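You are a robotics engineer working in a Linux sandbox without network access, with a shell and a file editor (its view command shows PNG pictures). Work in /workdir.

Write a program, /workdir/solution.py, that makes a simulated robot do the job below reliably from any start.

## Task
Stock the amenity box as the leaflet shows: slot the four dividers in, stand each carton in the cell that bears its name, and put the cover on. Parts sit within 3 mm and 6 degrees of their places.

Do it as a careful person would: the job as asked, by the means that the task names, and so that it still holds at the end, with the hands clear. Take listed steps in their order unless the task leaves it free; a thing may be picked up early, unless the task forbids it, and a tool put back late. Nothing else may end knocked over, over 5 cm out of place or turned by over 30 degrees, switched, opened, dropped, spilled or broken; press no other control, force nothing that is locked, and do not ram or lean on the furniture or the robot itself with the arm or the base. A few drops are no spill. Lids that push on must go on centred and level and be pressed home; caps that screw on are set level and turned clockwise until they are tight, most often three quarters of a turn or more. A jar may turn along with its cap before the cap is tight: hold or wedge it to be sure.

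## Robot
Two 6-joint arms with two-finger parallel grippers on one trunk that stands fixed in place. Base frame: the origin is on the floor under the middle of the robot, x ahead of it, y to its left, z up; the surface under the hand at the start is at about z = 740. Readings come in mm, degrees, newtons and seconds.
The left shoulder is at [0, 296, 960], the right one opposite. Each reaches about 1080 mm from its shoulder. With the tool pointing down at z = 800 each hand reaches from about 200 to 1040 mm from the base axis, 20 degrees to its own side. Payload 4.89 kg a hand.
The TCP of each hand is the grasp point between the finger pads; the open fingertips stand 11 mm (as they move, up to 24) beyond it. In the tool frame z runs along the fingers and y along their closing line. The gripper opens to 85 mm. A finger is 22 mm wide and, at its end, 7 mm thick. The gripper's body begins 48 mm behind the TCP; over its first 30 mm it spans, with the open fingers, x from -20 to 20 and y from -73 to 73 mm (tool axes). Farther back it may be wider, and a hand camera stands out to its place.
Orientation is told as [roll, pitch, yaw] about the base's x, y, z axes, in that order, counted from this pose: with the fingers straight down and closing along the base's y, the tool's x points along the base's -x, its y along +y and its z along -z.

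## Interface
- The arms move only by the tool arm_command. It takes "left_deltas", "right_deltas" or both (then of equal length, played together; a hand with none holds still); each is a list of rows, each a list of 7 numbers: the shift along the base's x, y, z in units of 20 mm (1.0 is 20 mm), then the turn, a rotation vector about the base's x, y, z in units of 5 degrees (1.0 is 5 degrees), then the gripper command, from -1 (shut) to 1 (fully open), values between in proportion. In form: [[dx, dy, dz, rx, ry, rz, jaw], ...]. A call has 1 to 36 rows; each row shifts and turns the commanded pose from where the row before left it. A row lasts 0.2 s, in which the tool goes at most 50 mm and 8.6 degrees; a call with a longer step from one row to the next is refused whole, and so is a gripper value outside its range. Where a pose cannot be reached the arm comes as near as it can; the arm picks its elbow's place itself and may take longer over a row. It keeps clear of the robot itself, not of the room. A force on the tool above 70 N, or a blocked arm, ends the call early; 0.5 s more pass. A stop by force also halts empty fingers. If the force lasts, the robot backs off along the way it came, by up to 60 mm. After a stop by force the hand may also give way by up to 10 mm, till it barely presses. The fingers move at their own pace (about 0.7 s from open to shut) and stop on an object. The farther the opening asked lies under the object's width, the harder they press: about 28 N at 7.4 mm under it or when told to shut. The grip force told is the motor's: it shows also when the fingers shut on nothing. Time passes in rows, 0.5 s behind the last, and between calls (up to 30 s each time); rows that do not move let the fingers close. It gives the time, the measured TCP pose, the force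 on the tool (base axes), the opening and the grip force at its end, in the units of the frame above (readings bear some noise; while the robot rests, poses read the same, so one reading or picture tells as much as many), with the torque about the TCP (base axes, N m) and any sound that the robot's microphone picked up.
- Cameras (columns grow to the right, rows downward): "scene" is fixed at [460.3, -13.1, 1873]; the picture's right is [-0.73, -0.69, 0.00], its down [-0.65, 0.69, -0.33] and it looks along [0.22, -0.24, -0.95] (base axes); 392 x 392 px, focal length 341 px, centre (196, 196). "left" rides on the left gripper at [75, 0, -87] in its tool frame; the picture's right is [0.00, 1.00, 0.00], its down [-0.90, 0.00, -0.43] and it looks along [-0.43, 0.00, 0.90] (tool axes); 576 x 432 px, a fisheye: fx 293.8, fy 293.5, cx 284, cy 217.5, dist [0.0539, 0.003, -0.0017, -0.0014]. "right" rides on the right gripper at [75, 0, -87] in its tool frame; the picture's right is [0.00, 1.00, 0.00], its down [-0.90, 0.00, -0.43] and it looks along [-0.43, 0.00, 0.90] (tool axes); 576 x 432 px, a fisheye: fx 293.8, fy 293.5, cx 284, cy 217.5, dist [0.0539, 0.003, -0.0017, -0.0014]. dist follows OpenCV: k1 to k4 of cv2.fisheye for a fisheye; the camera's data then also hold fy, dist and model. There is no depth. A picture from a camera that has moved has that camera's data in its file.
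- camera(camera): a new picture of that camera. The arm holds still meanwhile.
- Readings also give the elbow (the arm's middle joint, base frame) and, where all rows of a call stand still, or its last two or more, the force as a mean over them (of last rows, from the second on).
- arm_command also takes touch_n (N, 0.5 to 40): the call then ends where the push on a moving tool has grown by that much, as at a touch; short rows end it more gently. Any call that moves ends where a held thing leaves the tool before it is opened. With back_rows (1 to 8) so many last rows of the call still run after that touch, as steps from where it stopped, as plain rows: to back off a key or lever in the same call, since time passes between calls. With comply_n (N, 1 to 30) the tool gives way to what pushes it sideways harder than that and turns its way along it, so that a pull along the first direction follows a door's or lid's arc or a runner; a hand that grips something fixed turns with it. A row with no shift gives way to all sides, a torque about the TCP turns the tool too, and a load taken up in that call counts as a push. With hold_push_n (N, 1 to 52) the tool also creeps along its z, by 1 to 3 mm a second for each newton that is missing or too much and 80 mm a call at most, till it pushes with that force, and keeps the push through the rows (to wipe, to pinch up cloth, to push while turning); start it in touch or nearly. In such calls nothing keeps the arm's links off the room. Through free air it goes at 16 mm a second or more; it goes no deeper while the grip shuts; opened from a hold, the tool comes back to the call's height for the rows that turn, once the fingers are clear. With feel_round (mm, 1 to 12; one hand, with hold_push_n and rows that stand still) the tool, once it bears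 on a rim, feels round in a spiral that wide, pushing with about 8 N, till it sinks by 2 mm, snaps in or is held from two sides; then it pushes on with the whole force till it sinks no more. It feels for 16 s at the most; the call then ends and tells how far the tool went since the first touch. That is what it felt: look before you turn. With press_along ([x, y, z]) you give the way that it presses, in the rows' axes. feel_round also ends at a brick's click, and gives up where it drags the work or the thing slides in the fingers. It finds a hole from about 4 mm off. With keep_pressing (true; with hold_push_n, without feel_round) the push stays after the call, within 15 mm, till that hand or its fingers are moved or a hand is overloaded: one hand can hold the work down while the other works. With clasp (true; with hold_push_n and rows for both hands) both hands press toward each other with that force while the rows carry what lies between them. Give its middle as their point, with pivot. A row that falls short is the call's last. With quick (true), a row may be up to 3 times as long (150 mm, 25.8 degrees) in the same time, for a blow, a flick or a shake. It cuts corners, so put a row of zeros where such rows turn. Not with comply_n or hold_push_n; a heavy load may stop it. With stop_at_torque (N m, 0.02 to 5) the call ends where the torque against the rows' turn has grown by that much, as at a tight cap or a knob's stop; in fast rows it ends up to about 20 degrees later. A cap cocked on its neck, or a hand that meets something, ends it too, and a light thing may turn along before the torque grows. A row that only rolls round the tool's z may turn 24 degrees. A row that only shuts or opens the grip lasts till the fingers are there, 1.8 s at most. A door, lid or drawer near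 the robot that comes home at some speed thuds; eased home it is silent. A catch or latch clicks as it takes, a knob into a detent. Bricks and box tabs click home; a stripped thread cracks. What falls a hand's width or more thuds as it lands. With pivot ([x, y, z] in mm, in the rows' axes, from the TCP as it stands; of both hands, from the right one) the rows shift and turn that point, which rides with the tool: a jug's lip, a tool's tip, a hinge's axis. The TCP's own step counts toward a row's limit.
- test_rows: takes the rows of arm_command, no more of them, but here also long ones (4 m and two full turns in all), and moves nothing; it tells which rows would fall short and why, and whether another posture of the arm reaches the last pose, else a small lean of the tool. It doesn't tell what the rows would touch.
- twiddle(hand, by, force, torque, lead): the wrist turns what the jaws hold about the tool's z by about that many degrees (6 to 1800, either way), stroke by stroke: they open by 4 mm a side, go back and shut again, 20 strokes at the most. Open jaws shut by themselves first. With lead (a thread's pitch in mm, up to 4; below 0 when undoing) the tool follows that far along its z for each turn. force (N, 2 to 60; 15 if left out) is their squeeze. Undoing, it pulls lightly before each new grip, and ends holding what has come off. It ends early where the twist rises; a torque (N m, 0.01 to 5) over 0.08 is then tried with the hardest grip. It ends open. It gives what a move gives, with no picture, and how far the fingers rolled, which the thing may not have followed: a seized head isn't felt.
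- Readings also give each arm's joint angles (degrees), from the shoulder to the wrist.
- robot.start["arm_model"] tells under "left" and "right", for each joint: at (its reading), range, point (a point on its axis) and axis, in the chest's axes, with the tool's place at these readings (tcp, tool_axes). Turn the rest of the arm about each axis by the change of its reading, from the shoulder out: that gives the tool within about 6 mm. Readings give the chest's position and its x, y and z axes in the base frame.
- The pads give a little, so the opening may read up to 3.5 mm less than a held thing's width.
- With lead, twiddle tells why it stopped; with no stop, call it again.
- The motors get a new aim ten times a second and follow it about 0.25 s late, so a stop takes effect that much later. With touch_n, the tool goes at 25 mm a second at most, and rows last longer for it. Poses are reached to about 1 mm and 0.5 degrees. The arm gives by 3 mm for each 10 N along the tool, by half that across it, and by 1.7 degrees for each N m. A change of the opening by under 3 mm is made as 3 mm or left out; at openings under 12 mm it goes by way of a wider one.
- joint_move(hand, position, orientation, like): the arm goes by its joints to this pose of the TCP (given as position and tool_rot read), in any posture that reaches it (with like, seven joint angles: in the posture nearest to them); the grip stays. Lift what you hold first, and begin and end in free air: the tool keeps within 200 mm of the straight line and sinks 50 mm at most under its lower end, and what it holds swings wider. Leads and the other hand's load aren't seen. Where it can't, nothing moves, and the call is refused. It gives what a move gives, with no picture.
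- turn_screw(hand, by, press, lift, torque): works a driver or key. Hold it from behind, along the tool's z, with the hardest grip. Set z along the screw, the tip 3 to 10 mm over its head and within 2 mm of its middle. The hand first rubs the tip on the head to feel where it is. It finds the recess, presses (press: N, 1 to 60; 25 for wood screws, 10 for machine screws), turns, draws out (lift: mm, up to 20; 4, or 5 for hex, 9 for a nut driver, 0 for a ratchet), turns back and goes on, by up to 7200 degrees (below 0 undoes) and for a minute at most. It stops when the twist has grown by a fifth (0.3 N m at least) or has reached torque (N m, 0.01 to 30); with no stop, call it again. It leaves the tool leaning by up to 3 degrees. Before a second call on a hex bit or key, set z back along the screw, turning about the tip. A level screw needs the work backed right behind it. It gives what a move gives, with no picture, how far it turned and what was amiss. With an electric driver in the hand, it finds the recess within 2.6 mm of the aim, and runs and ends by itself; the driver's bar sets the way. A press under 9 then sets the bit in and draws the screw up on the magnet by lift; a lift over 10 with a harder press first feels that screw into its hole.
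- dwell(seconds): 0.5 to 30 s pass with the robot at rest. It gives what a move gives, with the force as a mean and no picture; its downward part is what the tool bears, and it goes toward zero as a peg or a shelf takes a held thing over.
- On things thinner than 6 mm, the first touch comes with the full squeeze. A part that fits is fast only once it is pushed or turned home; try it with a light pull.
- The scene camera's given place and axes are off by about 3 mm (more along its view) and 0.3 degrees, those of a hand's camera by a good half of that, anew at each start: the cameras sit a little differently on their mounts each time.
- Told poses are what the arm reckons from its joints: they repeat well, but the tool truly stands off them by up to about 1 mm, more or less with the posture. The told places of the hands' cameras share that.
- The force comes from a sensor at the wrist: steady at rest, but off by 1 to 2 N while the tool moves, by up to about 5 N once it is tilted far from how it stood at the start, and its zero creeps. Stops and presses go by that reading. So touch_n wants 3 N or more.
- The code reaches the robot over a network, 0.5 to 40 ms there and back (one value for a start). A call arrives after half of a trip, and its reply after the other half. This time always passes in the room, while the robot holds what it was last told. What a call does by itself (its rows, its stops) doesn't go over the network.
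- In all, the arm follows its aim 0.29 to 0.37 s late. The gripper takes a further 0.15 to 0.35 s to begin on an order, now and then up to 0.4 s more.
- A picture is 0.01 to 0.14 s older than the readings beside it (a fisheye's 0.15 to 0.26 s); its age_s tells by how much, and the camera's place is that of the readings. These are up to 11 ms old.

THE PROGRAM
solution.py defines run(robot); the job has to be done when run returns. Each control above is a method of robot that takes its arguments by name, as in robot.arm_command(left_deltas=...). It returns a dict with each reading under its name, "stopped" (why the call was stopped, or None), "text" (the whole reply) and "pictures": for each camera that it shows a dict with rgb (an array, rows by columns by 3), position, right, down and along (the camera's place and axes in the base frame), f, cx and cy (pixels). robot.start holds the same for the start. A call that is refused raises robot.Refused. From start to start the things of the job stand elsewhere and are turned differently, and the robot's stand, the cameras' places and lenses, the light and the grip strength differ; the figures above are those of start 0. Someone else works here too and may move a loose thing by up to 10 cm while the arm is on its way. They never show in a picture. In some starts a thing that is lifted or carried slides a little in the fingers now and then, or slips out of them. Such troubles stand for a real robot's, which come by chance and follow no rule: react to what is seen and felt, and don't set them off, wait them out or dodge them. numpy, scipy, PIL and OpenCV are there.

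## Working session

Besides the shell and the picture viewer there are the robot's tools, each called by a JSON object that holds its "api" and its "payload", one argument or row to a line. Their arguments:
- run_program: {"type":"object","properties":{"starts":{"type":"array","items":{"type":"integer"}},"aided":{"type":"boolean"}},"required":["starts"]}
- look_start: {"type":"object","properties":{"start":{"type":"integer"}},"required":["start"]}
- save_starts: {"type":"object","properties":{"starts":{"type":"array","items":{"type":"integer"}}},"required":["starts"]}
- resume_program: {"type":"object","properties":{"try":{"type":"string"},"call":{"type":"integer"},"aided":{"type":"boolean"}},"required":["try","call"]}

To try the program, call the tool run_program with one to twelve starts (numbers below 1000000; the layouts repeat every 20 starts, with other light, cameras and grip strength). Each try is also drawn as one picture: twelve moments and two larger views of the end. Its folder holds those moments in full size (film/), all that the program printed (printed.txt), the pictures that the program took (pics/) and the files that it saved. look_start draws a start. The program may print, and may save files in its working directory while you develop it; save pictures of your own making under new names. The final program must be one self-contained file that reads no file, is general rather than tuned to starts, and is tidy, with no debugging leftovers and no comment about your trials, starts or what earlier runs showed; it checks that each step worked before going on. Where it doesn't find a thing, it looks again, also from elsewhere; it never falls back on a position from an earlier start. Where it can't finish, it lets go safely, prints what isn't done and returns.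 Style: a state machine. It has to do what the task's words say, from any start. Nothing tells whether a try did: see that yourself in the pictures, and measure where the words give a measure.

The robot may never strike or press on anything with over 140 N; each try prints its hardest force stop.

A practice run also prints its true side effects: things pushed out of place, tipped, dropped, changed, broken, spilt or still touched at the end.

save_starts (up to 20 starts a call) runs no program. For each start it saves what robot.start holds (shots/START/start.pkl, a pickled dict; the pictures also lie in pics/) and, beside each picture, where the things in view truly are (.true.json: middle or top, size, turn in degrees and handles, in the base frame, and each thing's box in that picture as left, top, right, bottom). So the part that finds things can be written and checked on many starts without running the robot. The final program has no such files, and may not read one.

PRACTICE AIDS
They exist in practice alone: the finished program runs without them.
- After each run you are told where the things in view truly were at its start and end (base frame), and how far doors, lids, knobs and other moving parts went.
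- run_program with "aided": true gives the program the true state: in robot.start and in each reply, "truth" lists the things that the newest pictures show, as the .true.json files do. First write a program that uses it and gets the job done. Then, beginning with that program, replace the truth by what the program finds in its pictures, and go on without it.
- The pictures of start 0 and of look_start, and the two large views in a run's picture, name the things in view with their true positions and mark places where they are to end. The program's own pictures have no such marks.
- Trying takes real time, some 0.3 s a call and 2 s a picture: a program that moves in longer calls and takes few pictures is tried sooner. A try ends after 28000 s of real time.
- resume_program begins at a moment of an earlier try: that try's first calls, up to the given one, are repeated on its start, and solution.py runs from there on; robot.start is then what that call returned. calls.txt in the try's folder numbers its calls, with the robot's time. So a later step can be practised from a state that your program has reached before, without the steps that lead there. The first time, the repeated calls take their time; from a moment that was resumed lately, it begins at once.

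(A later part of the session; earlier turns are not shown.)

```bash
cd /workdir && cat src/c_see.py
```

```text
# ---------------------------------------------------------------- pictures

TWEAK = 0.01
TWEAKS = [step_pose(TWEAK * axis) for axis in np.eye(6)]
LIFTS = (0.0, 13.0, 28.0, 41.0)
LEANS = ((0.0, 0.0), (30.0, 0.0), (-30.0, 0.0), (0.0, 30.0), (0.0, -30.0))


def sample(image, pixels):
    """Values of an image at (column, row) places of any array shape."""
    flat = pixels.reshape(-1, 2).astype(np.float32)
    padded = np.resize(flat, (len(flat) // 512 + 1, 512, 2))
    values = cv2.remap(image, padded, None, cv2.INTER_LINEAR, borderMode=cv2.BORDER_CONSTANT)
    values = values.reshape(-1, *image.shape[2:])[:len(flat)]
    return values.reshape(pixels.shape[:-1] + image.shape[2:])


def hidden(eye, points, things):
    """Which of the points lie behind a block of these things, seen from the eye."""
    result = np.zeros(len(points), dtype=bool)
    for shape, where in things:
        way = (points - eye) @ where[:3, :3]
        way = np.where(np.abs(way) < 1e-9, 1e-9, way).T
        bounds = np.reshape(shape.blocks, (-1, 2, 3)) + [[0.3], [-0.3]]
        bounds -= (eye - where[:3, 3]) @ where[:3, :3]
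        shares = bounds[..., None] / way
        enter, leave = shares.min(1).max(1), shares.max(1).min(1)
        result |= ((enter < leave) & (enter < 1.0) & (leave > 0.0)).any(0)
    return result


class View:
    """A hand camera's picture, with its lens and its colours set against the grey table."""

    def __init__(self, picture, hand, width, grey, mount):
        self.hand, self.eye = hand, transform(hand, CAMERA_PLACE + mount)
        self.axes = CAMERA_AXES @ hand[:3, :3].T
        self.focal = np.array([picture["f"], picture.get("fy", picture["f"])])
        self.centre = np.array([picture["cx"], picture["cy"]])
        self.dist = picture.get("dist", np.zeros(4))
        self.image = cv2.GaussianBlur(picture["rgb"].astype(np.float32), (0, 0), 0.7)
        self.free = self._free_pixels(width)
        logs = np.log(self.image + 4.0)
        self.grey = self._table_grey(logs, grey)
        logs -= self.grey
        self.level = logs[..., 1]
        self.tint = logs[..., 0] - self.level, logs[..., 2] - self.level
        self._evidence = {}

    def project(self, points):
        local = (np.asarray(points, float) - self.eye) @ self.axes.T
        radius = np.hypot(local[..., 0], local[..., 1]) + 1e-9
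        angle = np.minimum(np.arctan2(radius, local[..., 2]), 1.6)
        bent = angle * np.polyval(np.r_[self.dist[::-1], 1.0], angle * angle)
        return self.centre + self.focal * local[..., :2] * (bent / radius)[..., None]

    def _free_pixels(self, width):
        """1 where the picture shows the room, 0 where it shows the gripper or the lens's rim."""
        rows, columns = self.image.shape[:2]
        free = np.zeros((rows, columns), np.uint8)
        cv2.circle(free, tuple(int(c) for c in self.centre), int(1.12 * self.focal[0]), 1, -1)
        free[:3], free[-3:], free[:, :3], free[:, -3:] = 0, 0, 0, 0
        for piece in gripper_pieces(width):
            outline = self.project(transform(self.hand, piece))
            cv2.fillConvexPoly(free, cv2.convexHull(np.round(outline).astype(np.int32)), 0)
        free[int(self.centre[1] + 0.6 * self.focal[1]):] = 0
        return free.astype(np.float32)

    def _table_grey(self, logs, earlier):
        """The table's log colour; the camera's earlier value serves where little of it shows."""
        xs, ys = np.meshgrid(np.arange(450.0, 1000.0, 5.0), np.arange(-600.0, 600.0, 5.0))
        pixels = self.project(np.stack([xs, ys, np.full_like(xs, TABLE_Z)], -1)).reshape(-1, 2)
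        values = sample(logs, pixels)[sample(self.free, pixels) > 0.99]
        cast = np.zeros(3) if earlier is None else earlier - earlier[1]
        tints = values - values[:, 1:2] - cast
        values = values[np.abs(tints).max(1, initial=0.0) < (0.3 if earlier is None else 0.12)]
        if len(values) >= 200:
            return np.median(values, axis=0)
        return np.median(logs.reshape(-1, 3), axis=0) if earlier is None else earlier

    def evidence(self, colour):
        """How well each pixel agrees with a colour, from 0 to 1."""
        if colour not in self._evidence:
            self._evidence[colour] = self._weigh(colour).astype(np.float32)
        return self._evidence[colour]

    def _weigh(self, colour):
        strength = np.hypot(*self.tint)
        if colour == "lit":
            return 2.5 * (self.level + self.tint[0])
        if colour == "dark":
            return -2.5 * self.level
        if colour == "edge":
            logs = np.log(self.image + 4.0)
            slopes = [cv2.Sobel(logs, -1, *order, scale=0.125) for order in ((1, 0), (0, 1))]
            steep = np.sqrt(np.sum(np.square(slopes), axis=(0, 3)))
            return cv2.dilate(ramp(steep, 0.03, 0.1), np.ones((3, 3)))
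        if colour == "plain":
            return 1.0 - self.evidence("wood")
        if colour == "paper":
            return cv2.dilate(ramp(strength, 0.25, 0.15) * ramp(self.level, 0.05, 0.25),
                              np.ones((3, 3)))
        if colour == "white":
            return ramp(strength, 0.28, 0.16) * ramp(self.level, 0.08, 0.36)
        if colour == "black":
            return ramp(strength, 0.28, 0.16) * ramp(self.level, -0.3, -0.62)
        if colour == "table":
            return ramp(strength, 0.16, 0.09) * ramp(np.abs(self.level + 0.15), 0.62, 0.45)
        middle, span, least = HUES[colour]
        off = np.abs(wrap(np.degrees(np.arctan2(self.tint[1], self.tint[0])) - middle))
        return ramp(off, span + 3.0, span - 3.0) * ramp(strength, 0.6 * least, 1.3 * least)


def mark_visible(mask, view, points, things, radius, value):
    for pixel in view.project(points[~hidden(view.eye, points, things)]):
        cv2.circle(mask, (round(pixel[0]), round(pixel[1])), radius, value, -1)


def unscreened(view, screens, edges_only):
    """1 where a picture is not taken up by known things' own colour, or by their edges."""
    free = np.ones_like(view.free)
    for shape, where in screens:
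        if edges_only:
            wire = Shape(shape.size, shape.colour)
            for cuboid in shape.blocks:
                wire.add_outline(cuboid, shape.colour)
            mark_visible(free, view, transform(where, np.r_[wire.points, shape.points]), screens, 2, 0)
            continue
        points = np.concatenate([corners(cuboid) for cuboid in shape.blocks])
        outline = np.round(view.project(transform(where, points))).astype(np.int32)
        cv2.fillConvexPoly(free, cv2.convexHull(outline), 0.0)
        for low, high in shape.windows:
            xs, ys = (np.arange(low[k], high[k], 2.0) for k in (0, 1))
            points = [(x, y, low[2]) for x, y in lattice(xs, ys)]
            mark_visible(free, view, transform(where, points), screens, 1, 1)
    return free * view.free


class Plan:
    """The table seen from above, blended from several views, without the things that are known."""

    def __init__(self, views, screens=()):
        self.views, self.screens = views, screens
        self._free = {}

    def free(self, edges_only):
        if edges_only not in self._free:
            self._free[edges_only] = [unscreened(view, self.screens, edges_only)
                                      for view in self.views]
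        return self._free[edges_only]

    def novelty(self, shape, where):
        """The share of a shape's edges that the known things do not account for."""
        shares = [sample(free, edges_in_view(view, shape, where, self.screens)[1])
                  for view, free in zip(self.views, self.free(True))]
        return float(np.concatenate(shares).mean())

    def evidence(self, colour, z, xs, ys):
        """The evidence for a colour at the points of a grid on a level plane."""
        grid = np.stack([*np.meshgrid(xs, ys, indexing="ij"), np.full((len(xs), len(ys)), z)], -1)
        total, weights = np.zeros(grid.shape[:2]), np.full(grid.shape[:2], 1e-9)
        for view, free in zip(self.views, self.free(colour == "edge")):
            pixels = view.project(grid)
            weight = sample(free, pixels) * (300.0 / np.linalg.norm(grid - view.eye, axis=-1)) ** 4
            unprinted = cv2.morphologyEx(view.evidence(colour), cv2.MORPH_CLOSE, np.ones((5, 5)))
            total += weight * sample(unprinted, pixels)
            weights += weight
        return (total / weights).astype(np.float32)

    def scan(self, sketch, area, cell, yaws, barred):
        """Try a sketch at every place of a grid and every yaw; gives the best score and pose."""
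        pad = int(max(np.hypot(*point) for *_, points in sketch for point in points) / cell) + 2
        xs, ys = (low + cell * np.arange(-pad, int((high - low) / cell) + 1 + pad)
                  for low, high in area)
        maps = {key: self.evidence(*key, xs, ys) for key in {part[:2] for part in sketch}}
        xs, ys = xs[pad:-pad], ys[pad:-pad]
        penalty = np.zeros((len(xs), len(ys)), np.float32)
        for spot, radius in barred:
            penalty[np.hypot(xs[:, None] - spot[0], ys[None, :] - spot[1]) < radius] = -2.0
        best = (-np.inf, None)
        for yaw in yaws:
            turn, score = pose(yaw=yaw)[:2, :2], penalty.copy()
            for colour, z, weight, points in sketch:
                part = np.zeros_like(score)
                for i, j in np.round(np.array(points) @ turn.T / cell).astype(int) + pad:
                    part += maps[colour, z][i:i + len(xs), j:j + len(ys)]
                score += part * (weight / len(points))
            i, j = np.unravel_index(score.argmax(), score.shape)
            if score[i, j] > best[0]:
                best = (float(score[i, j]), pose(xs[i], ys[j], TABLE_Z, yaw))
        return best

    def seek(self, sketch, area, yaws, barred=(), lift=0.0):
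        """The score (about 1 at best) and the pose of a sketch's best match within an area."""
        sketch = [(colour, TABLE_Z + lift + z, *rest) for colour, z, *rest in sketch]
        _, rough = self.scan(sketch, area, 4.0, yaws, barred)
        yaws = yaw_of(rough) + np.arange(-6.0, 6.1, 1.0)
        score, found = self.scan(sketch, around(rough, 8.0), 1.0, yaws, barred)
        return score, raised(found, lift)


def around(where, radius):
    return [(middle - radius, middle + radius) for middle in where[:2, 3]]


class Fit:
    """A fitted pose, the share of the edges in view that bear it out, and its spread."""

    def __init__(self, where, support=0.0, count=0, spread=np.full(6, np.inf)):
        self.pose, self.support, self.count, self.spread = where, support, count, spread
        self.merit = support * count

    def sound(self, least, spread=np.inf):
        return self.support >= least and self.count >= 20 and self.spread[:2].max() <= spread


def edges_in_view(view, shape, where, others):
    """The shape's edge points that the view shows, with their outward normals in the picture."""
    points, turn = transform(where, shape.points), where[:3, :3]
    faces = shape.faces @ turn.T
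    sight = view.eye - points
    facing = np.einsum("nij,nj->ni", faces, sight / np.linalg.norm(sight, axis=1)[:, None])
    crease = (facing > 0).all(1) & ~shape.flat
    upper = faces[:, 0, 2] >= faces[:, 1, 2]
    first = shape.flat | np.where(crease, upper, facing[:, 0] > 0)
    outward = np.where(first[:, None], faces[:, 1], faces[:, 0])
    seen = np.where(shape.flat, (facing[:, 0] > 0.1) & (faces[:, 0, 2] > 0.5), (facing > 0).any(1))
    seen &= ~crease | (shape.creases & (facing.min(1) > 0.12) & (faces[:, :, 2].max(1) > 0.7))
    pixels = view.project(points)
    tangent = view.project(points + shape.along @ turn.T) - pixels
    normal = tangent[:, ::-1] * [1, -1] / (np.linalg.norm(tangent, axis=1)[:, None] + 1e-9)
    normal *= np.sign(np.sum(normal * (view.project(points + outward) - pixels), 1))[:, None]
    for offset in (-2.5, 2.5):
        seen &= sample(view.free, pixels + offset * normal) > 0.99
    seen[seen] = ~hidden(view.eye, points[seen], [(shape, where), *others])
    for offset in (-1.2, 1.2):
        beside, flat = points + offset * outward, seen & shape.flat
        seen[flat] = ~hidden(view.eye, beside[flat], [(shape, where)])
        seen[seen] = ~hidden(view.eye, beside[seen], others)
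    alike = [(other, at) for other, at in [(shape, where), *others] if other.colour == shape.colour]
    outline = seen & ~crease & ~shape.flat
    seen[outline] = ~hidden(view.eye, (points - 0.8 * sight)[outline], alike)
    colours = np.where(crease, "lit", shape.colours)
    return shape.points[seen], pixels[seen], normal[seen], colours[seen]


def match_edges(view, pixels, normals, colours, reach):
    """The strongest step out of each point's colour along its normal: offset and strength."""
    offsets = np.arange(-reach - 2.5, reach + 2.51, 0.5)
    lines = pixels[:, None] + offsets[None, :, None] * normals[:, None]
    profile = sample(view.image, lines) / np.exp(view.grey[1])
    contrast = np.linalg.norm(profile[:, 6:-4] - profile[:, 4:-6], axis=-1)
    drop = np.zeros_like(contrast)
    for colour in set(colours):
        cues = np.array([sample(view.evidence(cue), lines[colours == colour])
                         for cue in colour.split()])
        drop[colours == colour] = (cues[..., :-10] - cues[..., 10:]).max(0)
    offsets = offsets[5:-5]
    peak = np.zeros(contrast.shape, dtype=bool)
    peak[:, 1:-1] = (contrast[:, 1:-1] >= contrast[:, :-2]) & (contrast[:, 1:-1] > contrast[:, 2:])
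    peak &= sample(view.free, lines[:, 5:-5]) > 0.99
    merit = np.sqrt(contrast) * ramp(drop, 0.05, 0.5) * peak
    best = np.clip((merit * (1 - 0.4 * (offsets / reach) ** 2)).argmax(1), 1, len(offsets) - 2)
    rows = np.arange(len(best))
    before, middle, after = (contrast[rows, best + k] for k in (-1, 0, 1))
    fine = 0.25 * (before - after) / np.minimum(before - 2 * middle + after, -1e-6)
    return offsets[best] + np.clip(fine, -0.3, 0.3), ramp(merit[rows, best], 0.08, 0.3)


def fit_edges(views, shape, guess, leeway, others=(), reaches=(8, 5, 3, 2, 2)):
    """Fit a shape's edges to the views; leeway is how far each of six level axes may be off."""
    frame = start = levelled(guess, guess[2, 3])
    attitude, stiffness = inverse(start) @ guess, np.diag(1.0 / np.square(leeway))
    result = Fit(guess)
    for reach in reaches:
        misses, slopes, weights, creases = [], [], [], []
        for view in views:
            points, pixels, normals, colours = edges_in_view(view, shape, frame @ attitude, others)
            if len(points) < 5:
                continue
            miss, weight = match_edges(view, pixels, normals, colours, reach)
            moved = [view.project(transform(frame @ tweak @ attitude, points)) for tweak in TWEAKS]
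            slopes.append(np.sum((np.array(moved) - pixels) * normals, -1).T / TWEAK)
            misses.append(miss)
            weights.append(weight)
            creases.append(colours == "lit")
        if not misses:
            return Fit(guess)
        misses, slopes, weights, creases = map(np.concatenate, (misses, slopes, weights, creases))
        drift, step = step_of(inverse(start) @ frame), np.zeros(6)
        for scale in np.geomspace(reach, max(0.5, reach / 6), 6):
            trust = weights / (1 + ((misses - slopes @ step) / scale) ** 2) ** 2
            normal = slopes.T @ (trust[:, None] * slopes) + stiffness
            step = np.linalg.solve(normal, slopes.T @ (trust * misses) - stiffness @ drift)
        frame = frame @ step_pose(step)
        agree = ((np.abs(misses - slopes @ step) < 1.0) & (weights > 0.2))[~creases]
        result = Fit(frame @ attitude, agree.sum() / max(1, len(agree)), int(agree.sum()),
                     np.sqrt(np.diag(np.linalg.inv(normal))))
    return result


def fit_nearby(views, shape, guess, leeway, others, shifts):
    """The best fit from several starts, shifted along and across the shape."""
    best = Fit(guess)
    for shift in shifts:
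        fit = fit_edges(views, shape, slid(guess, *shift), leeway, others)
        if fit.merit > 1.05 * best.merit:
            best = fit
        if best.sound(0.85, spread=0.6):
            break
    return best


def fit_fallen(views, shape, guess, others):
    """Fit a thing in any posture; from above, an upright slat does not show how it leans."""
    roll = 0.5 if shape.size[1] < 8.0 and tilt_of(guess) < 20.0 else 20.0
    return fit_edges(views, shape, guess, (10, 10, 10, roll, 10, 10), others, (12, 8, 5, 3, 2, 2))


def fallen_guesses(plan, shape, area):
    """Rough poses of a thing that stands, lies or leans, on the table or on top of others."""
    length, width, height = shape.size
    postures = [(shape.size, 0.0)] + [((length, height, width), 90.0)] * bool(shape.marks)
    yaws = np.arange(0.0, 180.0, min(5.0, 600.0 / shape.size.max()))
    for (size, roll), lift in itertools.product(postures, LIFTS):
        barred = []
        for _ in range(2):
            _, where = plan.seek(fallen_sketch(size, shape.colour), area, yaws, barred, lift)
            barred.append((where[:2, 3], 20.0))
            for lean, pitch in LEANS:
                pitch *= min(1.0, 60.0 / length)
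                yield (where @ pose(z=size[2] / 2, pitch=pitch, roll=roll + lean)
                       @ pose(z=-height / 2))


def right_way_up(views, shape, where):
    """Of a pose and the same turned over, the one that the marks on the thing's side bear out."""
    over = where @ pose(z=shape.size[2], roll=180.0)
    if tilt_of(where) < 35.0 or tilt_of(over) < 35.0:
        return min(where, over, key=tilt_of)

    def shades(view, candidate):
        face = np.sign(candidate[2, 1]) * shape.size[1] / 2
        pixels = view.project(transform(candidate, [(x, face, z) for x, z in shape.marks]))
        return np.log(sample(view.image, pixels) + 4.0), sample(view.free, pixels).min()

    lead = 0.0
    for view in views:
        (one, free), (other, free_too) = shades(view, where), shades(view, over)
        lead += free * free_too * (one.std(0).sum() - other.std(0).sum())
    return where if lead > 0 else over
```

```bash
cd /workdir && cat src/d_arm.py src/e_plan.py
```

```text
# ---------------------------------------------------------------- the arms

class Arm:
    """One arm with its gripper and its camera."""

    def __init__(self, robot, side):
        self.robot, self.side = robot, side
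        self.sign = 1.0 if side == "left" else -1.0
        self.shoulder = (np.array(robot.start["chest position"], float)
                         + robot.start["arm_model"][side]["point"][0])
        self.opening = FULL_OPENING
        self.mount = np.zeros(3)
        self.grey = None
        self._read(robot.start)
        self.aim = self.pose

    def _read(self, reply):
        self.pose = pose(*reply[f"{self.side}_position"], *reply[f"{self.side}_tool_rot"][::-1])
        self.force = np.array(reply[f"{self.side}_wrist_force"])
        self.torque = np.array(reply[f"{self.side}_ft_torque"])
        self.width = reply[f"{self.side}_width"]
        self.grip = reply[f"{self.side}_gripper_force"]

    def _play(self, steps, **options):
        """Send steps as rows; gives the reason for a stop, or None."""
        jaw = float(np.clip(2 * self.opening / FULL_OPENING - 1, -1, 1))
        rows = [[*(step / ROW_UNITS).tolist(), jaw] for step in steps]
        for first in range(0, len(rows), MAX_ROWS):
            deltas = {f"{self.side}_deltas": rows[first:first + MAX_ROWS]}
            reply = self.robot.arm_command(**deltas, **options)
            self._read(reply)
            if reply["stopped"]:
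                return reply["stopped"]
        return None

    def move(self, *goals, stride=30.0, rest=0, **options):
        """Go through the poses. Rows shift the commanded pose, so that one is kept track of."""
        path = [self.aim]
        for goal in goals:
            path += between(path[-1], goal, stride, turn=0.21 * stride)
        steps = [difference(after, before) for before, after in zip(path, path[1:])]
        stopped = self._play(steps + [np.zeros(6)] * rest, **options)
        self.aim = path[-1]
        if stopped:
            line = steps[-1][:3] / (np.linalg.norm(steps[-1][:3]) + 1e-9)
            self.aim = pose(*(line * (line @ difference(self.pose, self.aim)[:3]))) @ self.aim
        miss = difference(self.pose, self.aim)
        if np.linalg.norm(miss[:3]) > 2.5 or np.linalg.norm(miss[3:]) > 1.5:
            self.aim = self.pose
        else:
            self.aim = pose(*(0.15 * miss[:3])) @ self.aim
        return stopped

    def rise(self, height, **options):
        return self.move(raised(self.aim, height), **options)

    def back_off(self, distance, **options):
        return self.move(backed(self.aim, distance), stride=8.0, **options)

    def feel(self, goal, force=5.0, stride=2.0):
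        """Go slowly to the goal, or until the hand touches something."""
        return self.move(goal, stride=stride, touch_n=force)

    def set_opening(self, opening):
        self.opening = opening
        self._play([np.zeros(6)] * 4)

    def trim(self, goal, slack):
        """Step aside and back until the hand is at the goal, within a slack in x, y and yaw."""
        for attempt in range(6):
            if abs(yaw_of(goal) - yaw_of(self.pose)) < slack[2] * (1.0 + 0.1 * attempt):
                break
            self.move(goal @ pose(yaw=(0.8 + 0.13 * attempt) * (-1) ** attempt), goal)
        for attempt in range(6):
            miss = difference(self.pose, goal)[:3]
            shares = (miss @ levelled(goal, 0.0)[:3, :2]) / slack[:2]
            if np.linalg.norm(shares) < 1.0 + 0.1 * attempt:
                break
            self.aim = pose(*(0.2 * miss)) @ self.aim
            self.move(slid(goal, 1.8 * np.cos(1.75 * attempt), 1.8 * np.sin(1.75 * attempt)), goal)

    def look(self):
        picture = self.robot.camera(camera=self.side)["pictures"][self.side]
        view = View(picture, self.pose, self.width, self.grey, self.mount)
        self.grey = view.grey
        return view

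    def calibrate(self, views):
        """Find how the camera sits on its mount from where it shows the open fingertips."""
        fits = []
        for view in views:
            free, view.free = view.free, np.ones_like(view.free)
            fit = fit_edges([view], fingertips_shape(), view.hand, (4, 4, 4, 0.01, 0.01, 0.01),
                            reaches=(12, 8, 4, 2, 2))
            fits.append((fit.support, (inverse(view.hand) @ fit.pose)[:3, 3]))
            view.free = free
        support, offset = max(fits, key=lambda entry: entry[0])
        if support > 0.8:
            self.mount = self.mount - offset
            for view in views:
                view.eye = transform(view.hand, CAMERA_PLACE + self.mount)

    def overreach(self, hand):
        """By how much the arm is too short for a pose (below zero where it reaches)."""
        wrist = transform(hand, (0, 0, WRIST_HEIGHT)) - self.shoulder
        radius = max(np.hypot(*wrist[:2]), WRIST_ASIDE + 1.0)
        heading = np.arctan2(wrist[1], wrist[0]) + self.sign * np.arcsin(WRIST_ASIDE / radius)
        across = np.array([-np.sin(heading), np.cos(heading), 0.0])
        ahead = np.cross(across, hand[:3, 2])
        end = wrist - WRIST_AHEAD * ahead / np.linalg.norm(ahead)
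        return float(np.linalg.norm(end - (end @ across) * across)) - ARM_LENGTH

    def parking(self):
        return pose(420.0, self.sign * 500.0, TABLE_Z + 280.0)


# ---------------------------------------------------------------- things and plans

class Place:
    """A pose (None while unknown) that follows what carries it."""

    def __init__(self, carrier=None, local=None):
        self.carrier, self.local = carrier, local

    @property
    def known(self):
        return self.local is not None and getattr(self.carrier, "known", True)

    @property
    def pose(self):
        return self.local if self.carrier is None else self.carrier.pose @ self.local

    def put(self, where, carrier=None):
        self.carrier = carrier
        self.local = where if carrier is None else inverse(carrier.pose) @ where

    def offset(self, where):
        """How far a part at a pose is from here: along, across, up, in yaw and in tilt."""
        local = inverse(self.pose) @ where
        return np.abs([*local[:3, 3], wrap(yaw_of(local), 180.0), tilt_of(local)])


class Thing(Place):
    """A thing on the table."""

    def __init__(self, name, shape):
        super().__init__()
        self.name, self.shape = name, shape


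class Part(Thing):
    """A thing that goes into the box, and the way it is handled."""

    offsets = (0.0,)        # places to grip from its top, along the hand's x from its middle
    side_offsets = ()       # places to grip it where it lies on its side
    pitches = (0.0, 8.0, -8.0, 16.0, -16.0, 24.0, -24.0, 32.0, -32.0)
    leans = (0.0,)          # rolls of the hand against it, for more reach
    bites = (10.0, 6.0)     # how far the fingertips reach below its top
    margins = (7.0, 2.5)    # gap at each finger on the way down
    pinch = FULL_OPENING    # how far under its width the fingers are sent
    hover = RIM + 20.0      # height of its underside over the table while it is carried
    drop = 2.5              # it is let go once it is this near to its seat
    lead = 0.0              # shift along the hand's x that shows it and the box best
    play = None             # how far it may be off in the hand, along and about x, y, z
    slack = None            # how closely the hand is lined up over the seat: x, y, yaw
    tolerance = (3.0, 3.0)  # how far from its seat it may be seen, along and across

    def __init__(self, name, shape, seat):
        super().__init__(name, shape)
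        self.seat = seat            # where it belongs
        self.show = seat.local      # over where in the box it is measured
        self.home = Place()         # where it stood at first
        self.watch = None           # the arm that checked it, and from where
        self.seated = self.doubted = False
        self.tries = self.placings = 0

    def in_place(self):
        """Whether it is at its seat; each time it has been set right, a little more will do."""
        offset = self.seat.offset(self.pose)
        share = np.linalg.norm(offset[:2] / self.tolerance)
        return (share < np.interp(self.placings, (1, 4), (0.65, 1.0))
                and (offset[2:] < (2.5, 4.0, 4.0)).all())


class Divider(Part):
    hover = RIM + 30.0
    play = (6.0, 0.7, 1.0, 0.1, 0.2, 0.5)
    tolerance = (60.0, 4.0)

    def __init__(self, name, size, seat, home):
        super().__init__(name, divider_shape(size), seat)
        self.home, self.carrier, self.local = home, home.carrier, home.local
        self.show = seat.local.copy()
        self.slack = (0.6, 0.3, 34.0 / size[0])
        middles = np.subtract(WALL_OUTER, WALL + RIM_CHAMFER) / 2
        if size == LONG_DIVIDER:
            self.offsets, self.side_offsets = (-70.0,), (0.0, 25.0, -25.0, 115.0, -115.0)
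            self.lead, self.tilt = -22.0, 3.5
            self.show[1, 3] = 0.0
            self.walls = [pose(0.0, side * middles[1], RIM) for side in (-1, 1)]
        else:
            self.side_offsets = (-42.0, 42.0)
            self.lead, self.tilt = -33.0, 6.0
            self.show[0, 3] *= 0.65
            self.walls = [pose(side * middles[0], 0.0, RIM, 90.0) for side in (-1, 1)]


class Carton(Part):
    leans = (0.0, 6.0, -6.0, 12.0, -12.0, 18.0, -18.0)
    pinch = 4.0
    drop = 6.0
    play = (6.0, 1.0, 2.0, 0.3, 3.0, 1.0)
    slack = (0.5, 0.6, 1.0)

    def __init__(self, box, name, colour, column, row):
        size = SHORT_CARTON if column else LONG_CARTON
        seat = Place(box, pose(column * END_COLUMN, row * ROW_PITCH, FLOOR))
        super().__init__(f"{name} carton", carton_shape(size, colour), seat)
        step = 8.0 if column else 20.0
        self.offsets = (0.0, step, -step, 2 * step, -2 * step)
        self.side_offsets = (-19.0, 19.0) if column else (-25.0, 25.0, -45.0, 45.0)


class Cover(Part):
    pitches = (0.0,)
    bites = (16.0,)
    margins = (10.0,)
    hover = RIM + 24.0
    lead = 35.0
    play = (4.0, 0.5, 3.0, 0.2, 2.0, 3.0)
    slack = (0.6, 0.3, 0.1)

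    def __init__(self, box):
        super().__init__("cover", cover_shape(), Place(box, pose(z=FLOOR, yaw=90.0)))


Way = collections.namedtuple("Way", "arm offset pitch lean bite margin flip turn")


class Grasp:
    """A way to take a part, by its top (face 0) or by one of its sides (face -90 or 90).

    At a thin part the fingertips are set level. The pads keep a part at the lean it is taken with.
    """

    def __init__(self, part, face, way):
        self.part, self.face, self.way = part, face, way
        held = part.shape.blocks[-1]
        _, width, thickness = np.ptp(held, axis=0)[[0, 2, 1] if face else [0, 1, 2]]
        depth = min(way.bite, thickness - 1.0) - 7.0 * abs(np.sin(np.radians(way.pitch)))
        tips = (pose(*held.mean(0), roll=face) @ pose(yaw=way.flip)
                @ pose(way.offset, 0.0, thickness / 2 - depth, pitch=way.pitch))
        self.thin = thickness < way.bite
        self.lean = -angles_of(part.pose @ tips)[2] if self.thin else way.lean
        self.width = np.abs(pose(roll=self.lean)[1, 1:3]) @ (width, depth)
        self.opening = self.width + 2 * way.margin
        self.squeeze = max(0.0, self.width - part.pinch)
        self.loose = max(12.0, self.width + 5.0)
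        self.hand = tips @ pose(roll=self.lean) @ pose(z=tip_reach(self.width))

    def taking(self):
        """The hand's pose for gripping the part where it is now."""
        return self.part.pose @ self.hand

    def holds(self):
        arm = self.way.arm
        return arm.grip > 3.0 and arm.width > max(2.0, self.squeeze + 1.0)

    def shut(self):
        """Shut the fingers; tells whether they have the part, and opens them if not."""
        arm = self.way.arm
        arm.set_opening(self.squeeze)
        if self.holds() and abs(arm.width - self.width) < 3.5:
            self.part.carrier, self.part.local = arm, inverse(self.hand)
            return True
        arm.set_opening(self.opening)
        return False


def solids(things):
    return [(thing.shape, thing.pose) for thing in things]


def part_balls(shape, held=np.eye(4), sag=0.0):
    """Points (as balls) along the level edges of a part, which may sag where it is held."""
    low, high = shape.blocks[0]
    xs, ys = (np.linspace(low[k], high[k], int((high[k] - low[k]) / 15) + 2) for k in (0, 1))
    outline = lattice(xs, ys[[0, -1]]) + lattice(xs[[0, -1]], ys)
    points = transform(held, [(x, y, z) for x, y in outline for z in (low[2], high[2])])
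    points[:, 2] -= sag * np.abs(points[:, 0])
    return np.c_[points, np.zeros(len(points))]


def clearance(balls, hands, obstacles):
    """The least gap between balls that ride on the hand, at these poses, and the obstacles."""
    centres = np.concatenate([transform(hand, balls[:, :3]) for hand in hands])
    radii = np.tile(balls[:, 3], len(hands))
    least = (centres[:, 2] - radii).min() - TABLE_Z
    for shape, where in obstacles:
        local = transform(inverse(where), centres)
        for low, high in shape.blocks:
            outside = np.maximum(low - local, local - high)
            gaps = np.linalg.norm(np.maximum(outside, 0), axis=1) + np.minimum(outside.max(1), 0)
            least = min(least, (gaps - radii).min())
    return float(least)


def ways_to_take(arms, part, faces):
    """All ways to take a part, with their effort, the easiest first."""
    ways = []
    for face in faces:
        offsets = part.side_offsets if face else part.offsets
        for way in itertools.starmap(Way, itertools.product(
                arms, offsets, part.pitches, part.leans, part.bites, part.margins,
                (0.0, 180.0), (0.0,) if face else (0.0, 180.0))):
            effort = (0.3 * abs(face) + 12.0 * arms.index(way.arm) + abs(way.pitch)
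                      + 1.5 * abs(way.lean) + 0.25 * (abs(way.offset) - abs(offsets[0]))
                      + 2.0 * (part.bites[0] - way.bite + part.margins[0] - way.margin))
            ways.append((effort, face, way))
    return sorted(ways, key=lambda entry: entry[0])


def plan_grasp(arms, part, obstacles, faces=(0.0, 90.0, -90.0)):
    """The best grasp that is clear and in reach both where the part is and at its seat."""
    faces = [face for face in faces if tilt_of(part.pose @ pose(roll=face)) < MAX_TILT]
    best, least = None, np.inf
    for cost, face, way in ways_to_take(arms, part, faces):
        if cost >= least:
            break
        grasp = Grasp(part, face, way)
        taking = grasp.taking()
        hands = [taking] if face else [taking, part.seat.pose @ pose(yaw=way.turn) @ grasp.hand]
        yaws = np.array([yaw_of(hand) for hand in hands])
        cost += 0.03 * np.abs(yaws).sum() + 0.01 * np.ptp(yaws) + 0.2 * tilt_of(taking)
        if (cost >= least or np.abs(yaws).max() > MAX_YAW or tilt_of(taking) > MAX_TILT
                or max(way.arm.overreach(raised(hand, 45.0)) for hand in hands) > 0):
            continue
        path = [backed(taking, distance) for distance in (3.0 * grasp.thin, 15.0, 40.0)]
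        gap = clearance(gripper_balls(grasp.opening), path, obstacles)
        cost += 5.0 * max(0.0, (2.5 if grasp.thin else 4.0) - gap)
        if gap > 0.0 and cost < least and (
                face or clearance(gripper_balls(grasp.loose), hands[1:], obstacles) > 0.5):
            best, least = grasp, cost
    return best


def plan_nudge(arms, part, obstacles):
    """An arm, its pose on a part and a shift that brings the part to where it can be taken."""
    start, outline = part.pose, part_balls(part.shape)
    face = min((0.0, 90.0, -90.0), key=lambda face: tilt_of(start @ pose(roll=face)))
    touching = min(0.0, clearance(outline, [start], obstacles))
    trial = copy.copy(part)
    for along, across in NUDGES:
        trial.put(slid(start, along, across))
        shift = trial.pose @ inverse(start)
        if (across and not face
                or clearance(outline, between(start, trial.pose, 5.0, 5.0), obstacles) < touching - 1.5):
            continue
        for arm, pitch, flip in itertools.product(arms, (0.0, 16.0, -16.0), (0.0, 180.0)):
            hand = Grasp(part, face, Way(arm, 0.0, pitch, 0.0, 0.0, 0.0, flip, 0.0)).taking()
            ends = [hand, shift @ hand]
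            if (abs(yaw_of(hand)) < MAX_YAW and max(map(arm.overreach, ends)) < -10.0
                    and clearance(gripper_balls(0.0), ends, obstacles) > 1.0):
                if plan_grasp(arms, trial, obstacles) is not None:
                    return arm, hand, shift
                break
    return None


def plan_route(start, goal, balls, obstacles):
    """Poses that lead to the goal: straight if that is clear, else over or round the obstacles."""
    ends = [clearance(balls, [end], obstacles) for end in (start, goal)]
    best, widest = None, -np.inf
    for rise, detour in ROUTES:
        route = [goal]
        if rise is not None:
            z = max(start[2, 3], goal[2, 3]) + rise
            route = [at_height(start, z), at_height(goal, z), goal]
            if detour:
                legs = between(route[0], route[1], 5.0, 2.0)
                route.insert(1, pose(x=-detour) @ legs[len(legs) // 2])
        level = [start, goal] if rise is None else route[:-1]
        path = [step for leg in zip(level, level[1:]) for step in between(*leg, 12.0, 4.0)]
        gap = clearance(balls, [level[0], *path], obstacles)
        if gap >= (min(12.0, *ends) - 0.5 if rise is None else 10.0):
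            return route
        if gap > widest:
            best, widest = route, gap
    return best
```

```bash
cd /workdir && sed -n 1,330p src/f_job.py
```

```text
# ---------------------------------------------------------------- the job

WORK_AREA = ((280.0, 1120.0), (-720.0, 720.0))
LEAFLET_AREA = ((600.0, 1100.0), (-400.0, 400.0))
RESTING = (3.0, 3.0, 0.7, 0.15, 0.15, 3.0)
SHIFTS = ((0, 0), (0, 9), (0, -9), (9, 0), (-9, 0))
SIDE_LOOKS = ((-60.0, 90.0), (-60.0, -90.0), (80.0, 0.0))
SLOT_AIMS = (0.0, 0.0, 0.9, -0.9)
MAX_TRIES = 10
MAX_REFUSALS = 3

# two rounds of looks at the whole table, and the share of its edges a thing must show in each
ROUNDS = (
    ({"left": (pose(450, 250, 1080), pose(680, 200, 1100, pitch=-15)),
      "right": (pose(450, -350, 1080), pose(700, -350, 1090, pitch=-15))}, 0.7),
    ({"left": (pose(560, 420, 1040), pose(560, 40, 1060)),
      "right": (pose(560, -140, 1060), pose(420, -560, 1020), pose(720, -540, 1030, pitch=-15))},
     0.5))


class Scene:
    """The things of the job, and the ways to find them in pictures."""

    def __init__(self):
        self.leaflet = Thing("leaflet", leaflet_shape())
        self.box = Thing("box", box_shape())
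        self.stand = Thing("stand", stand_shape())
        names = ("first long", "second long", "first short", "second short")
        seats = (pose(0.0, GROOVE_Y, FLOOR), pose(0.0, -GROOVE_Y, FLOOR),
                 pose(-GROOVE_X, 0.0, FLOOR, 90.0), pose(GROOVE_X, 0.0, FLOOR, 90.0))
        self.dividers = [Divider(f"{name} divider", size, Place(self.box, seat),
                                 Place(self.stand, pose(0.0, y, STAND_SEAT)))
                         for name, seat, (y, size) in zip(names, seats, STAND_SLOTS)]
        self.cartons = [Carton(self.box, *cell) for cell in CELLS]
        self.cover = Cover(self.box)
        self.parts = [*self.dividers, *self.cartons, self.cover]

    def others(self, *left_out):
        things = [self.leaflet, self.box, self.stand, *self.parts]
        return solids(thing for thing in things if thing.known and thing not in left_out)

    def sketch_of(self, thing):
        if thing is self.box:
            return box_sketch([n for n, part in enumerate(self.cartons) if part.carrier is thing])
        if thing is self.stand:
            return stand_sketch([n for n, part in enumerate(self.dividers) if part.carrier is thing])
        return thing.shape.sketch

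    def over_box(self, part):
        return part.known and self.box.known and clearance(
            part_balls(part.shape), [levelled(part.pose, TABLE_Z + RIM)], solids([self.box])) < 25.0

    def grounded(self, where):
        """A part's pose on the table or, within the walls of the box, on its floor."""
        inside = self.box.known and (
            2 * np.abs(inverse(self.box.pose) @ where)[:2, 3] < WALL_OUTER).all()
        return at_height(where, TABLE_Z + FLOOR * inside)

    def doubt_cartons(self):
        """The cartons in the box may have been hit: they are to be checked again."""
        for carton in self.cartons:
            if carton.seated:
                carton.seated, carton.doubted = False, True

    def judge(self, part):
        """Note whether a part is in its place; a divider there becomes part of the box's look."""
        part.seated, part.doubted = part.in_place(), False
        if part.seated:
            part.put(part.pose, self.box)
        self.box.shape = box_shape([(divider.shape.size, divider.seat.local)
                                    for divider in self.dividers if divider.seated])

    def fit(self, thing, views, guess, shifts=((0.0, 0.0),)):
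        """Fit a resting thing near a guess; what it carries goes along and hides its edges."""
        before = thing.local, thing.carrier
        thing.put(guess)
        fit = fit_nearby(views, thing.shape, guess, RESTING, self.others(thing), shifts)
        thing.local, thing.carrier = before
        fit.pose = pose(*fit.pose[:2, 3], guess[2, 3], yaw_of(fit.pose), *angles_of(guess)[1:])
        return fit

    def confirm(self, thing, views, least=0.6):
        """Find a thing about where it is thought to be; if it has not moved, part of it will do."""
        fit = self.fit(thing, views, thing.pose)
        if thing in self.dividers:
            found = fit.sound(least)
        elif not (found := fit.sound(0.85) and distance_of(fit.pose, thing.pose) < 2.0):
            fit = self.fit(thing, views, thing.pose, SHIFTS)
            found = fit.sound(least, 1.2)
        if found:
            thing.put(fit.pose, thing.carrier)
        return found

    def locate(self, thing, view):
        """Find a thing where it was or, if it is the box or the stand, nearby."""
        return self.confirm(thing, [view]) or (
            thing not in self.parts and self.discover(thing, [view], around(thing.pose, 130.0), 0.6))

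    def discover(self, thing, views, area, least):
        """Search an area for a thing that stands on the table, away from the other things."""
        if thing in self.dividers:
            return False
        plan = Plan(views, solids(other for other in (self.leaflet, self.box, self.stand, self.cover)
                                  if other is not thing and other.known))
        barred = [(transform(other.pose, (x, 0, 0))[:2], 20.0) for other in self.cartons
                  if other is not thing and other.known and (other.shape.size == thing.shape.size).all()
                  for x in np.linspace(-0.5, 0.5, 7) * other.shape.size[0]]
        yaws = np.arange(0.0, 180.0 if thing in self.parts else 360.0, 5.0)
        best, merit = None, 0.0
        for _ in range(10):
            score, where = plan.seek(self.sketch_of(thing), area, yaws, barred)
            if score < 0.4 or merit > 0.85 + 0.3 * score:
                break
            barred.append((where[:2, 3], 45.0))
            where = self.grounded(where) if thing in self.parts else where
            where = self.fit(thing, views, where, SHIFTS).pose
            for fit in (self.fit(thing, [view], where) for view in views):
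                if fit.sound(least, 1.2) and fit.support + 0.3 * score > merit:
                    best, merit = where, fit.support + 0.3 * score
        if best is not None:
            thing.put(best)
        return best is not None

    def find_fallen(self, part, views, area):
        """Search an area for a part in any posture, also in its seat and where it came from."""
        shape, others = part.shape, self.others(part)
        plan = Plan(views, [(other, at) for other, at in others if other.colour == shape.colour])
        places = [place for place in (part.seat, part.home) if place.known]

        def rated(guess):
            fit = fit_fallen(views, shape, guess, others)
            slotted = any((place.offset(fit.pose) < (40, 2.5, 25, 3, 20)).all() for place in places)
            if fit.sound(0.6) and (slotted or clearance(part_balls(shape), [fit.pose], others) > -3):
                novelty = plan.novelty(shape, fit.pose)
                return fit.merit * fit.support ** 2 * novelty * (novelty > 0.3), fit.pose
            return 0.0, guess

        guesses = [*(place.pose for place in places), *fallen_guesses(plan, shape, area)]
        merit, best = max(map(rated, guesses), key=lambda entry: entry[0])
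        if merit < 20.0:
            return False
        guesses = [best @ pose(x=shift) for shift in (0.0, -12.0, 12.0, -24.0, 24.0)]
        merit, best = max([(merit, best), *map(rated, guesses)], key=lambda entry: entry[0])
        part.put(right_way_up(views, shape, best))
        for place in places:
            if (place.offset(part.pose) < (40.0, 6.0, 2.5, 4.0, 4.0)).all():
                part.put(levelled(part.pose, place.pose[2, 3]), place.carrier)
        return True

    def find(self, thing, views, area, least):
        """Search an area for a thing; with several views also for a part that has fallen over."""
        if thing in self.parts and self.box.known:
            self.confirm(self.box, views)
        found = self.discover(thing, views, area, least) or (
            thing in self.parts and len(views) > 1 and self.find_fallen(thing, views, area))
        if found and thing in self.parts and self.box.known:
            self.judge(thing)
        return found

    def measure_held(self, grasp, view):
        """Fit the held part in a picture; it may have slid along the fingers."""
        part, best = grasp.part, (0.0, None)
        play = np.maximum(part.play, (0.0, 0.0, 0.0, abs(grasp.lean) / 4, 0.0, 0.0))
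        for slide in np.arange(-21.0, 21.1, 3.0):
            guess = view.hand @ inverse(grasp.hand) @ pose(x=slide)
            fit = fit_edges([view], part.shape, guess, play, reaches=(6, 4, 2, 2))
            merit = fit.count - 2.0 * fit.spread[0] - 0.1 * abs(slide)
            if fit.support > 0.55 and fit.spread[0] < 1.0 and merit > best[0]:
                best = (merit, fit.pose)
        if best[1] is not None:
            part.local = inverse(view.hand) @ best[1]
        return best[1] is not None


class State(enum.Enum):
    SURVEY = enum.auto()
    CHOOSE = enum.auto()
    SEARCH = enum.auto()
    APPROACH = enum.auto()
    NUDGE = enum.auto()
    GRASP = enum.auto()
    HAND_OVER = enum.auto()
    CARRY = enum.auto()
    REGRIP = enum.auto()
    SLOT = enum.auto()
    INSERT = enum.auto()
    RELEASE = enum.auto()
    CHECK = enum.auto()
    SET_DOWN = enum.auto()
    DROPPED = enum.auto()
    FINISH = enum.auto()
    DONE = enum.auto()


class Job:
    """The state machine: each state has a method that does its step and names the next state."""

    def __init__(self, robot):
        self.robot, self.scene = robot, Scene()
        self.left, self.right = Arm(robot, "left"), Arm(robot, "right")
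        self.arm = self.left        # the arm whose turn it is
        self.part = None            # the part that is being put in
        self.grasp = None           # the way it is taken
        self.back = None            # where it can be set down
        self.wanted = None          # the thing to search for
        self.askew = False          # whether a divider has to be gripped anew
        self.misses = 0             # failed attempts with the present grasp

    def run(self):
        state, refusals = State.SURVEY, 0
        while state is not State.DONE:
            try:
                state = getattr(self, f"on_{state.name.lower()}")()
            except self.robot.Refused as refusal:
                print(f"The robot refused a call: {refusal}")
                refusals += 1
                state = self.after_refusal(refusals)
        missing = [part.name for part in self.scene.parts if not part.seated]
        print("Not done: " + ", ".join(missing) if missing else "The box is stocked and covered.")

    def after_refusal(self, count):
        for arm in (self.left, self.right):
            arm.aim = arm.pose
        if count > MAX_REFUSALS + 2:
            return State.DONE
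        if self.part is not None and self.part.carrier is self.arm:
            return State.SET_DOWN
        return State.FINISH if count > MAX_REFUSALS else State.CHOOSE

    # ------------------------------------------------------------ moving and looking

    def other(self, arm):
        return self.right if arm is self.left else self.left

    def arms_for(self, where):
        return [self.left, self.right] if where[1, 3] > 60.0 else [self.right, self.left]

    def obstacles(self, arm, *left_out):
        other = self.other(arm)
        return [*self.scene.others(*left_out), (gripper_shape(other.width), other.pose)]

    def travel(self, arm, goal, rest=3):
        """Go to a pose clear of everything, with what the hand holds."""
        balls = gripper_balls(max(arm.width, arm.opening))
        load = [part for part in self.scene.parts if part.carrier is arm]
        for part in load:
            balls = np.r_[balls, part_balls(part.shape, part.local, sag=0.1)]
        if arm.move(*plan_route(arm.aim, goal, balls, self.obstacles(arm, *load)), rest=rest):
            arm.rise(15.0, stride=8.0, rest=rest)

    def take_turn(self, arm):
        """Clear the way for one arm."""
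        other = self.other(arm)
        if distance_of(other.parking(), other.pose) > 20.0:
            self.travel(other, other.parking(), rest=0)
        self.arm = arm

    def hand_at(self, seat):
        """The hand's pose that brings the held part to a pose in the box."""
        return self.scene.box.pose @ seat @ pose(yaw=self.grasp.way.turn) @ inverse(self.part.local)

    def overview(self, outlooks):
        """Pictures of the whole table, from both hands."""
        views = []
        for arm in (self.left, self.right):
            self.take_turn(arm)
            arm.opening = FULL_OPENING
            own = []
            for spot in outlooks[arm.side]:
                self.travel(arm, spot)
                own.append(arm.look())
            arm.calibrate(own)
            views += own
        return views

    def look_down_on(self, where):
        """A picture of a spot from well above it, or from as near to there as is clear."""
        arm = self.arm
        arm.opening = FULL_OPENING
        spot = pose(max(where[0, 3] - 10.0, 340.0), where[1, 3], TABLE_Z + 200.0)
        for _ in range(20):
            gap = clearance(gripper_balls(FULL_OPENING), [spot], self.obstacles(arm))
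            if arm.overreach(spot) < 0.0 and gap > 20.0:
                break
            spot = pose(x=-15.0) @ spot
        self.travel(arm, spot)
        return arm.look()

    # ------------------------------------------------------------ states

    def on_survey(self):
        """Find the leaflet, the box, the stand with its dividers, the cover and the cartons."""
        scene, views = self.scene, []
        for outlooks, least in ROUNDS:
            views += self.overview(outlooks)
            score, where = Plan(views).seek(scene.leaflet.shape.sketch, LEAFLET_AREA,
                                            np.arange(-40.0, 41.0, 4.0))
            if score > 0.4:
                scene.leaflet.put(where)
            if all([thing.known or scene.discover(thing, views, WORK_AREA, least)
                    for thing in (scene.box, scene.stand, scene.cover, *scene.cartons)]):
                break
        return State.CHOOSE

    def on_choose(self):
        """Go on in the leaflet's order, once no part lies astray on the box."""
        if self.part is None or self.part.seated or not self.scene.over_box(self.part):
            self.part = next((part for part in self.scene.parts if not part.seated), None)
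        if self.part is None or self.part.tries >= MAX_TRIES:
            return State.FINISH
        if self.part.doubted:
            return State.CHECK
        self.part.tries += 1
        self.wanted = next((thing for thing in (self.scene.box, self.part.carrier or self.part)
                            if not thing.known), None)
        return State.APPROACH if self.wanted is None else State.SEARCH

    def on_search(self):
        """Look for a missing thing from above its last place, from around it, then everywhere."""
        scene, thing = self.scene, self.wanted
        if thing.known:
            last, views = thing.pose, []
            self.take_turn(self.arms_for(last)[0])
            for offsets in ([(0.0, 0.0)], SIDE_LOOKS):
                views += [self.look_down_on(pose(*offset) @ last) for offset in offsets]
                if scene.find(thing, views, around(last, 150.0), 0.75):
                    return State.CHOOSE
        views = []
        for outlooks, least in ROUNDS:
            views += self.overview(outlooks)
```

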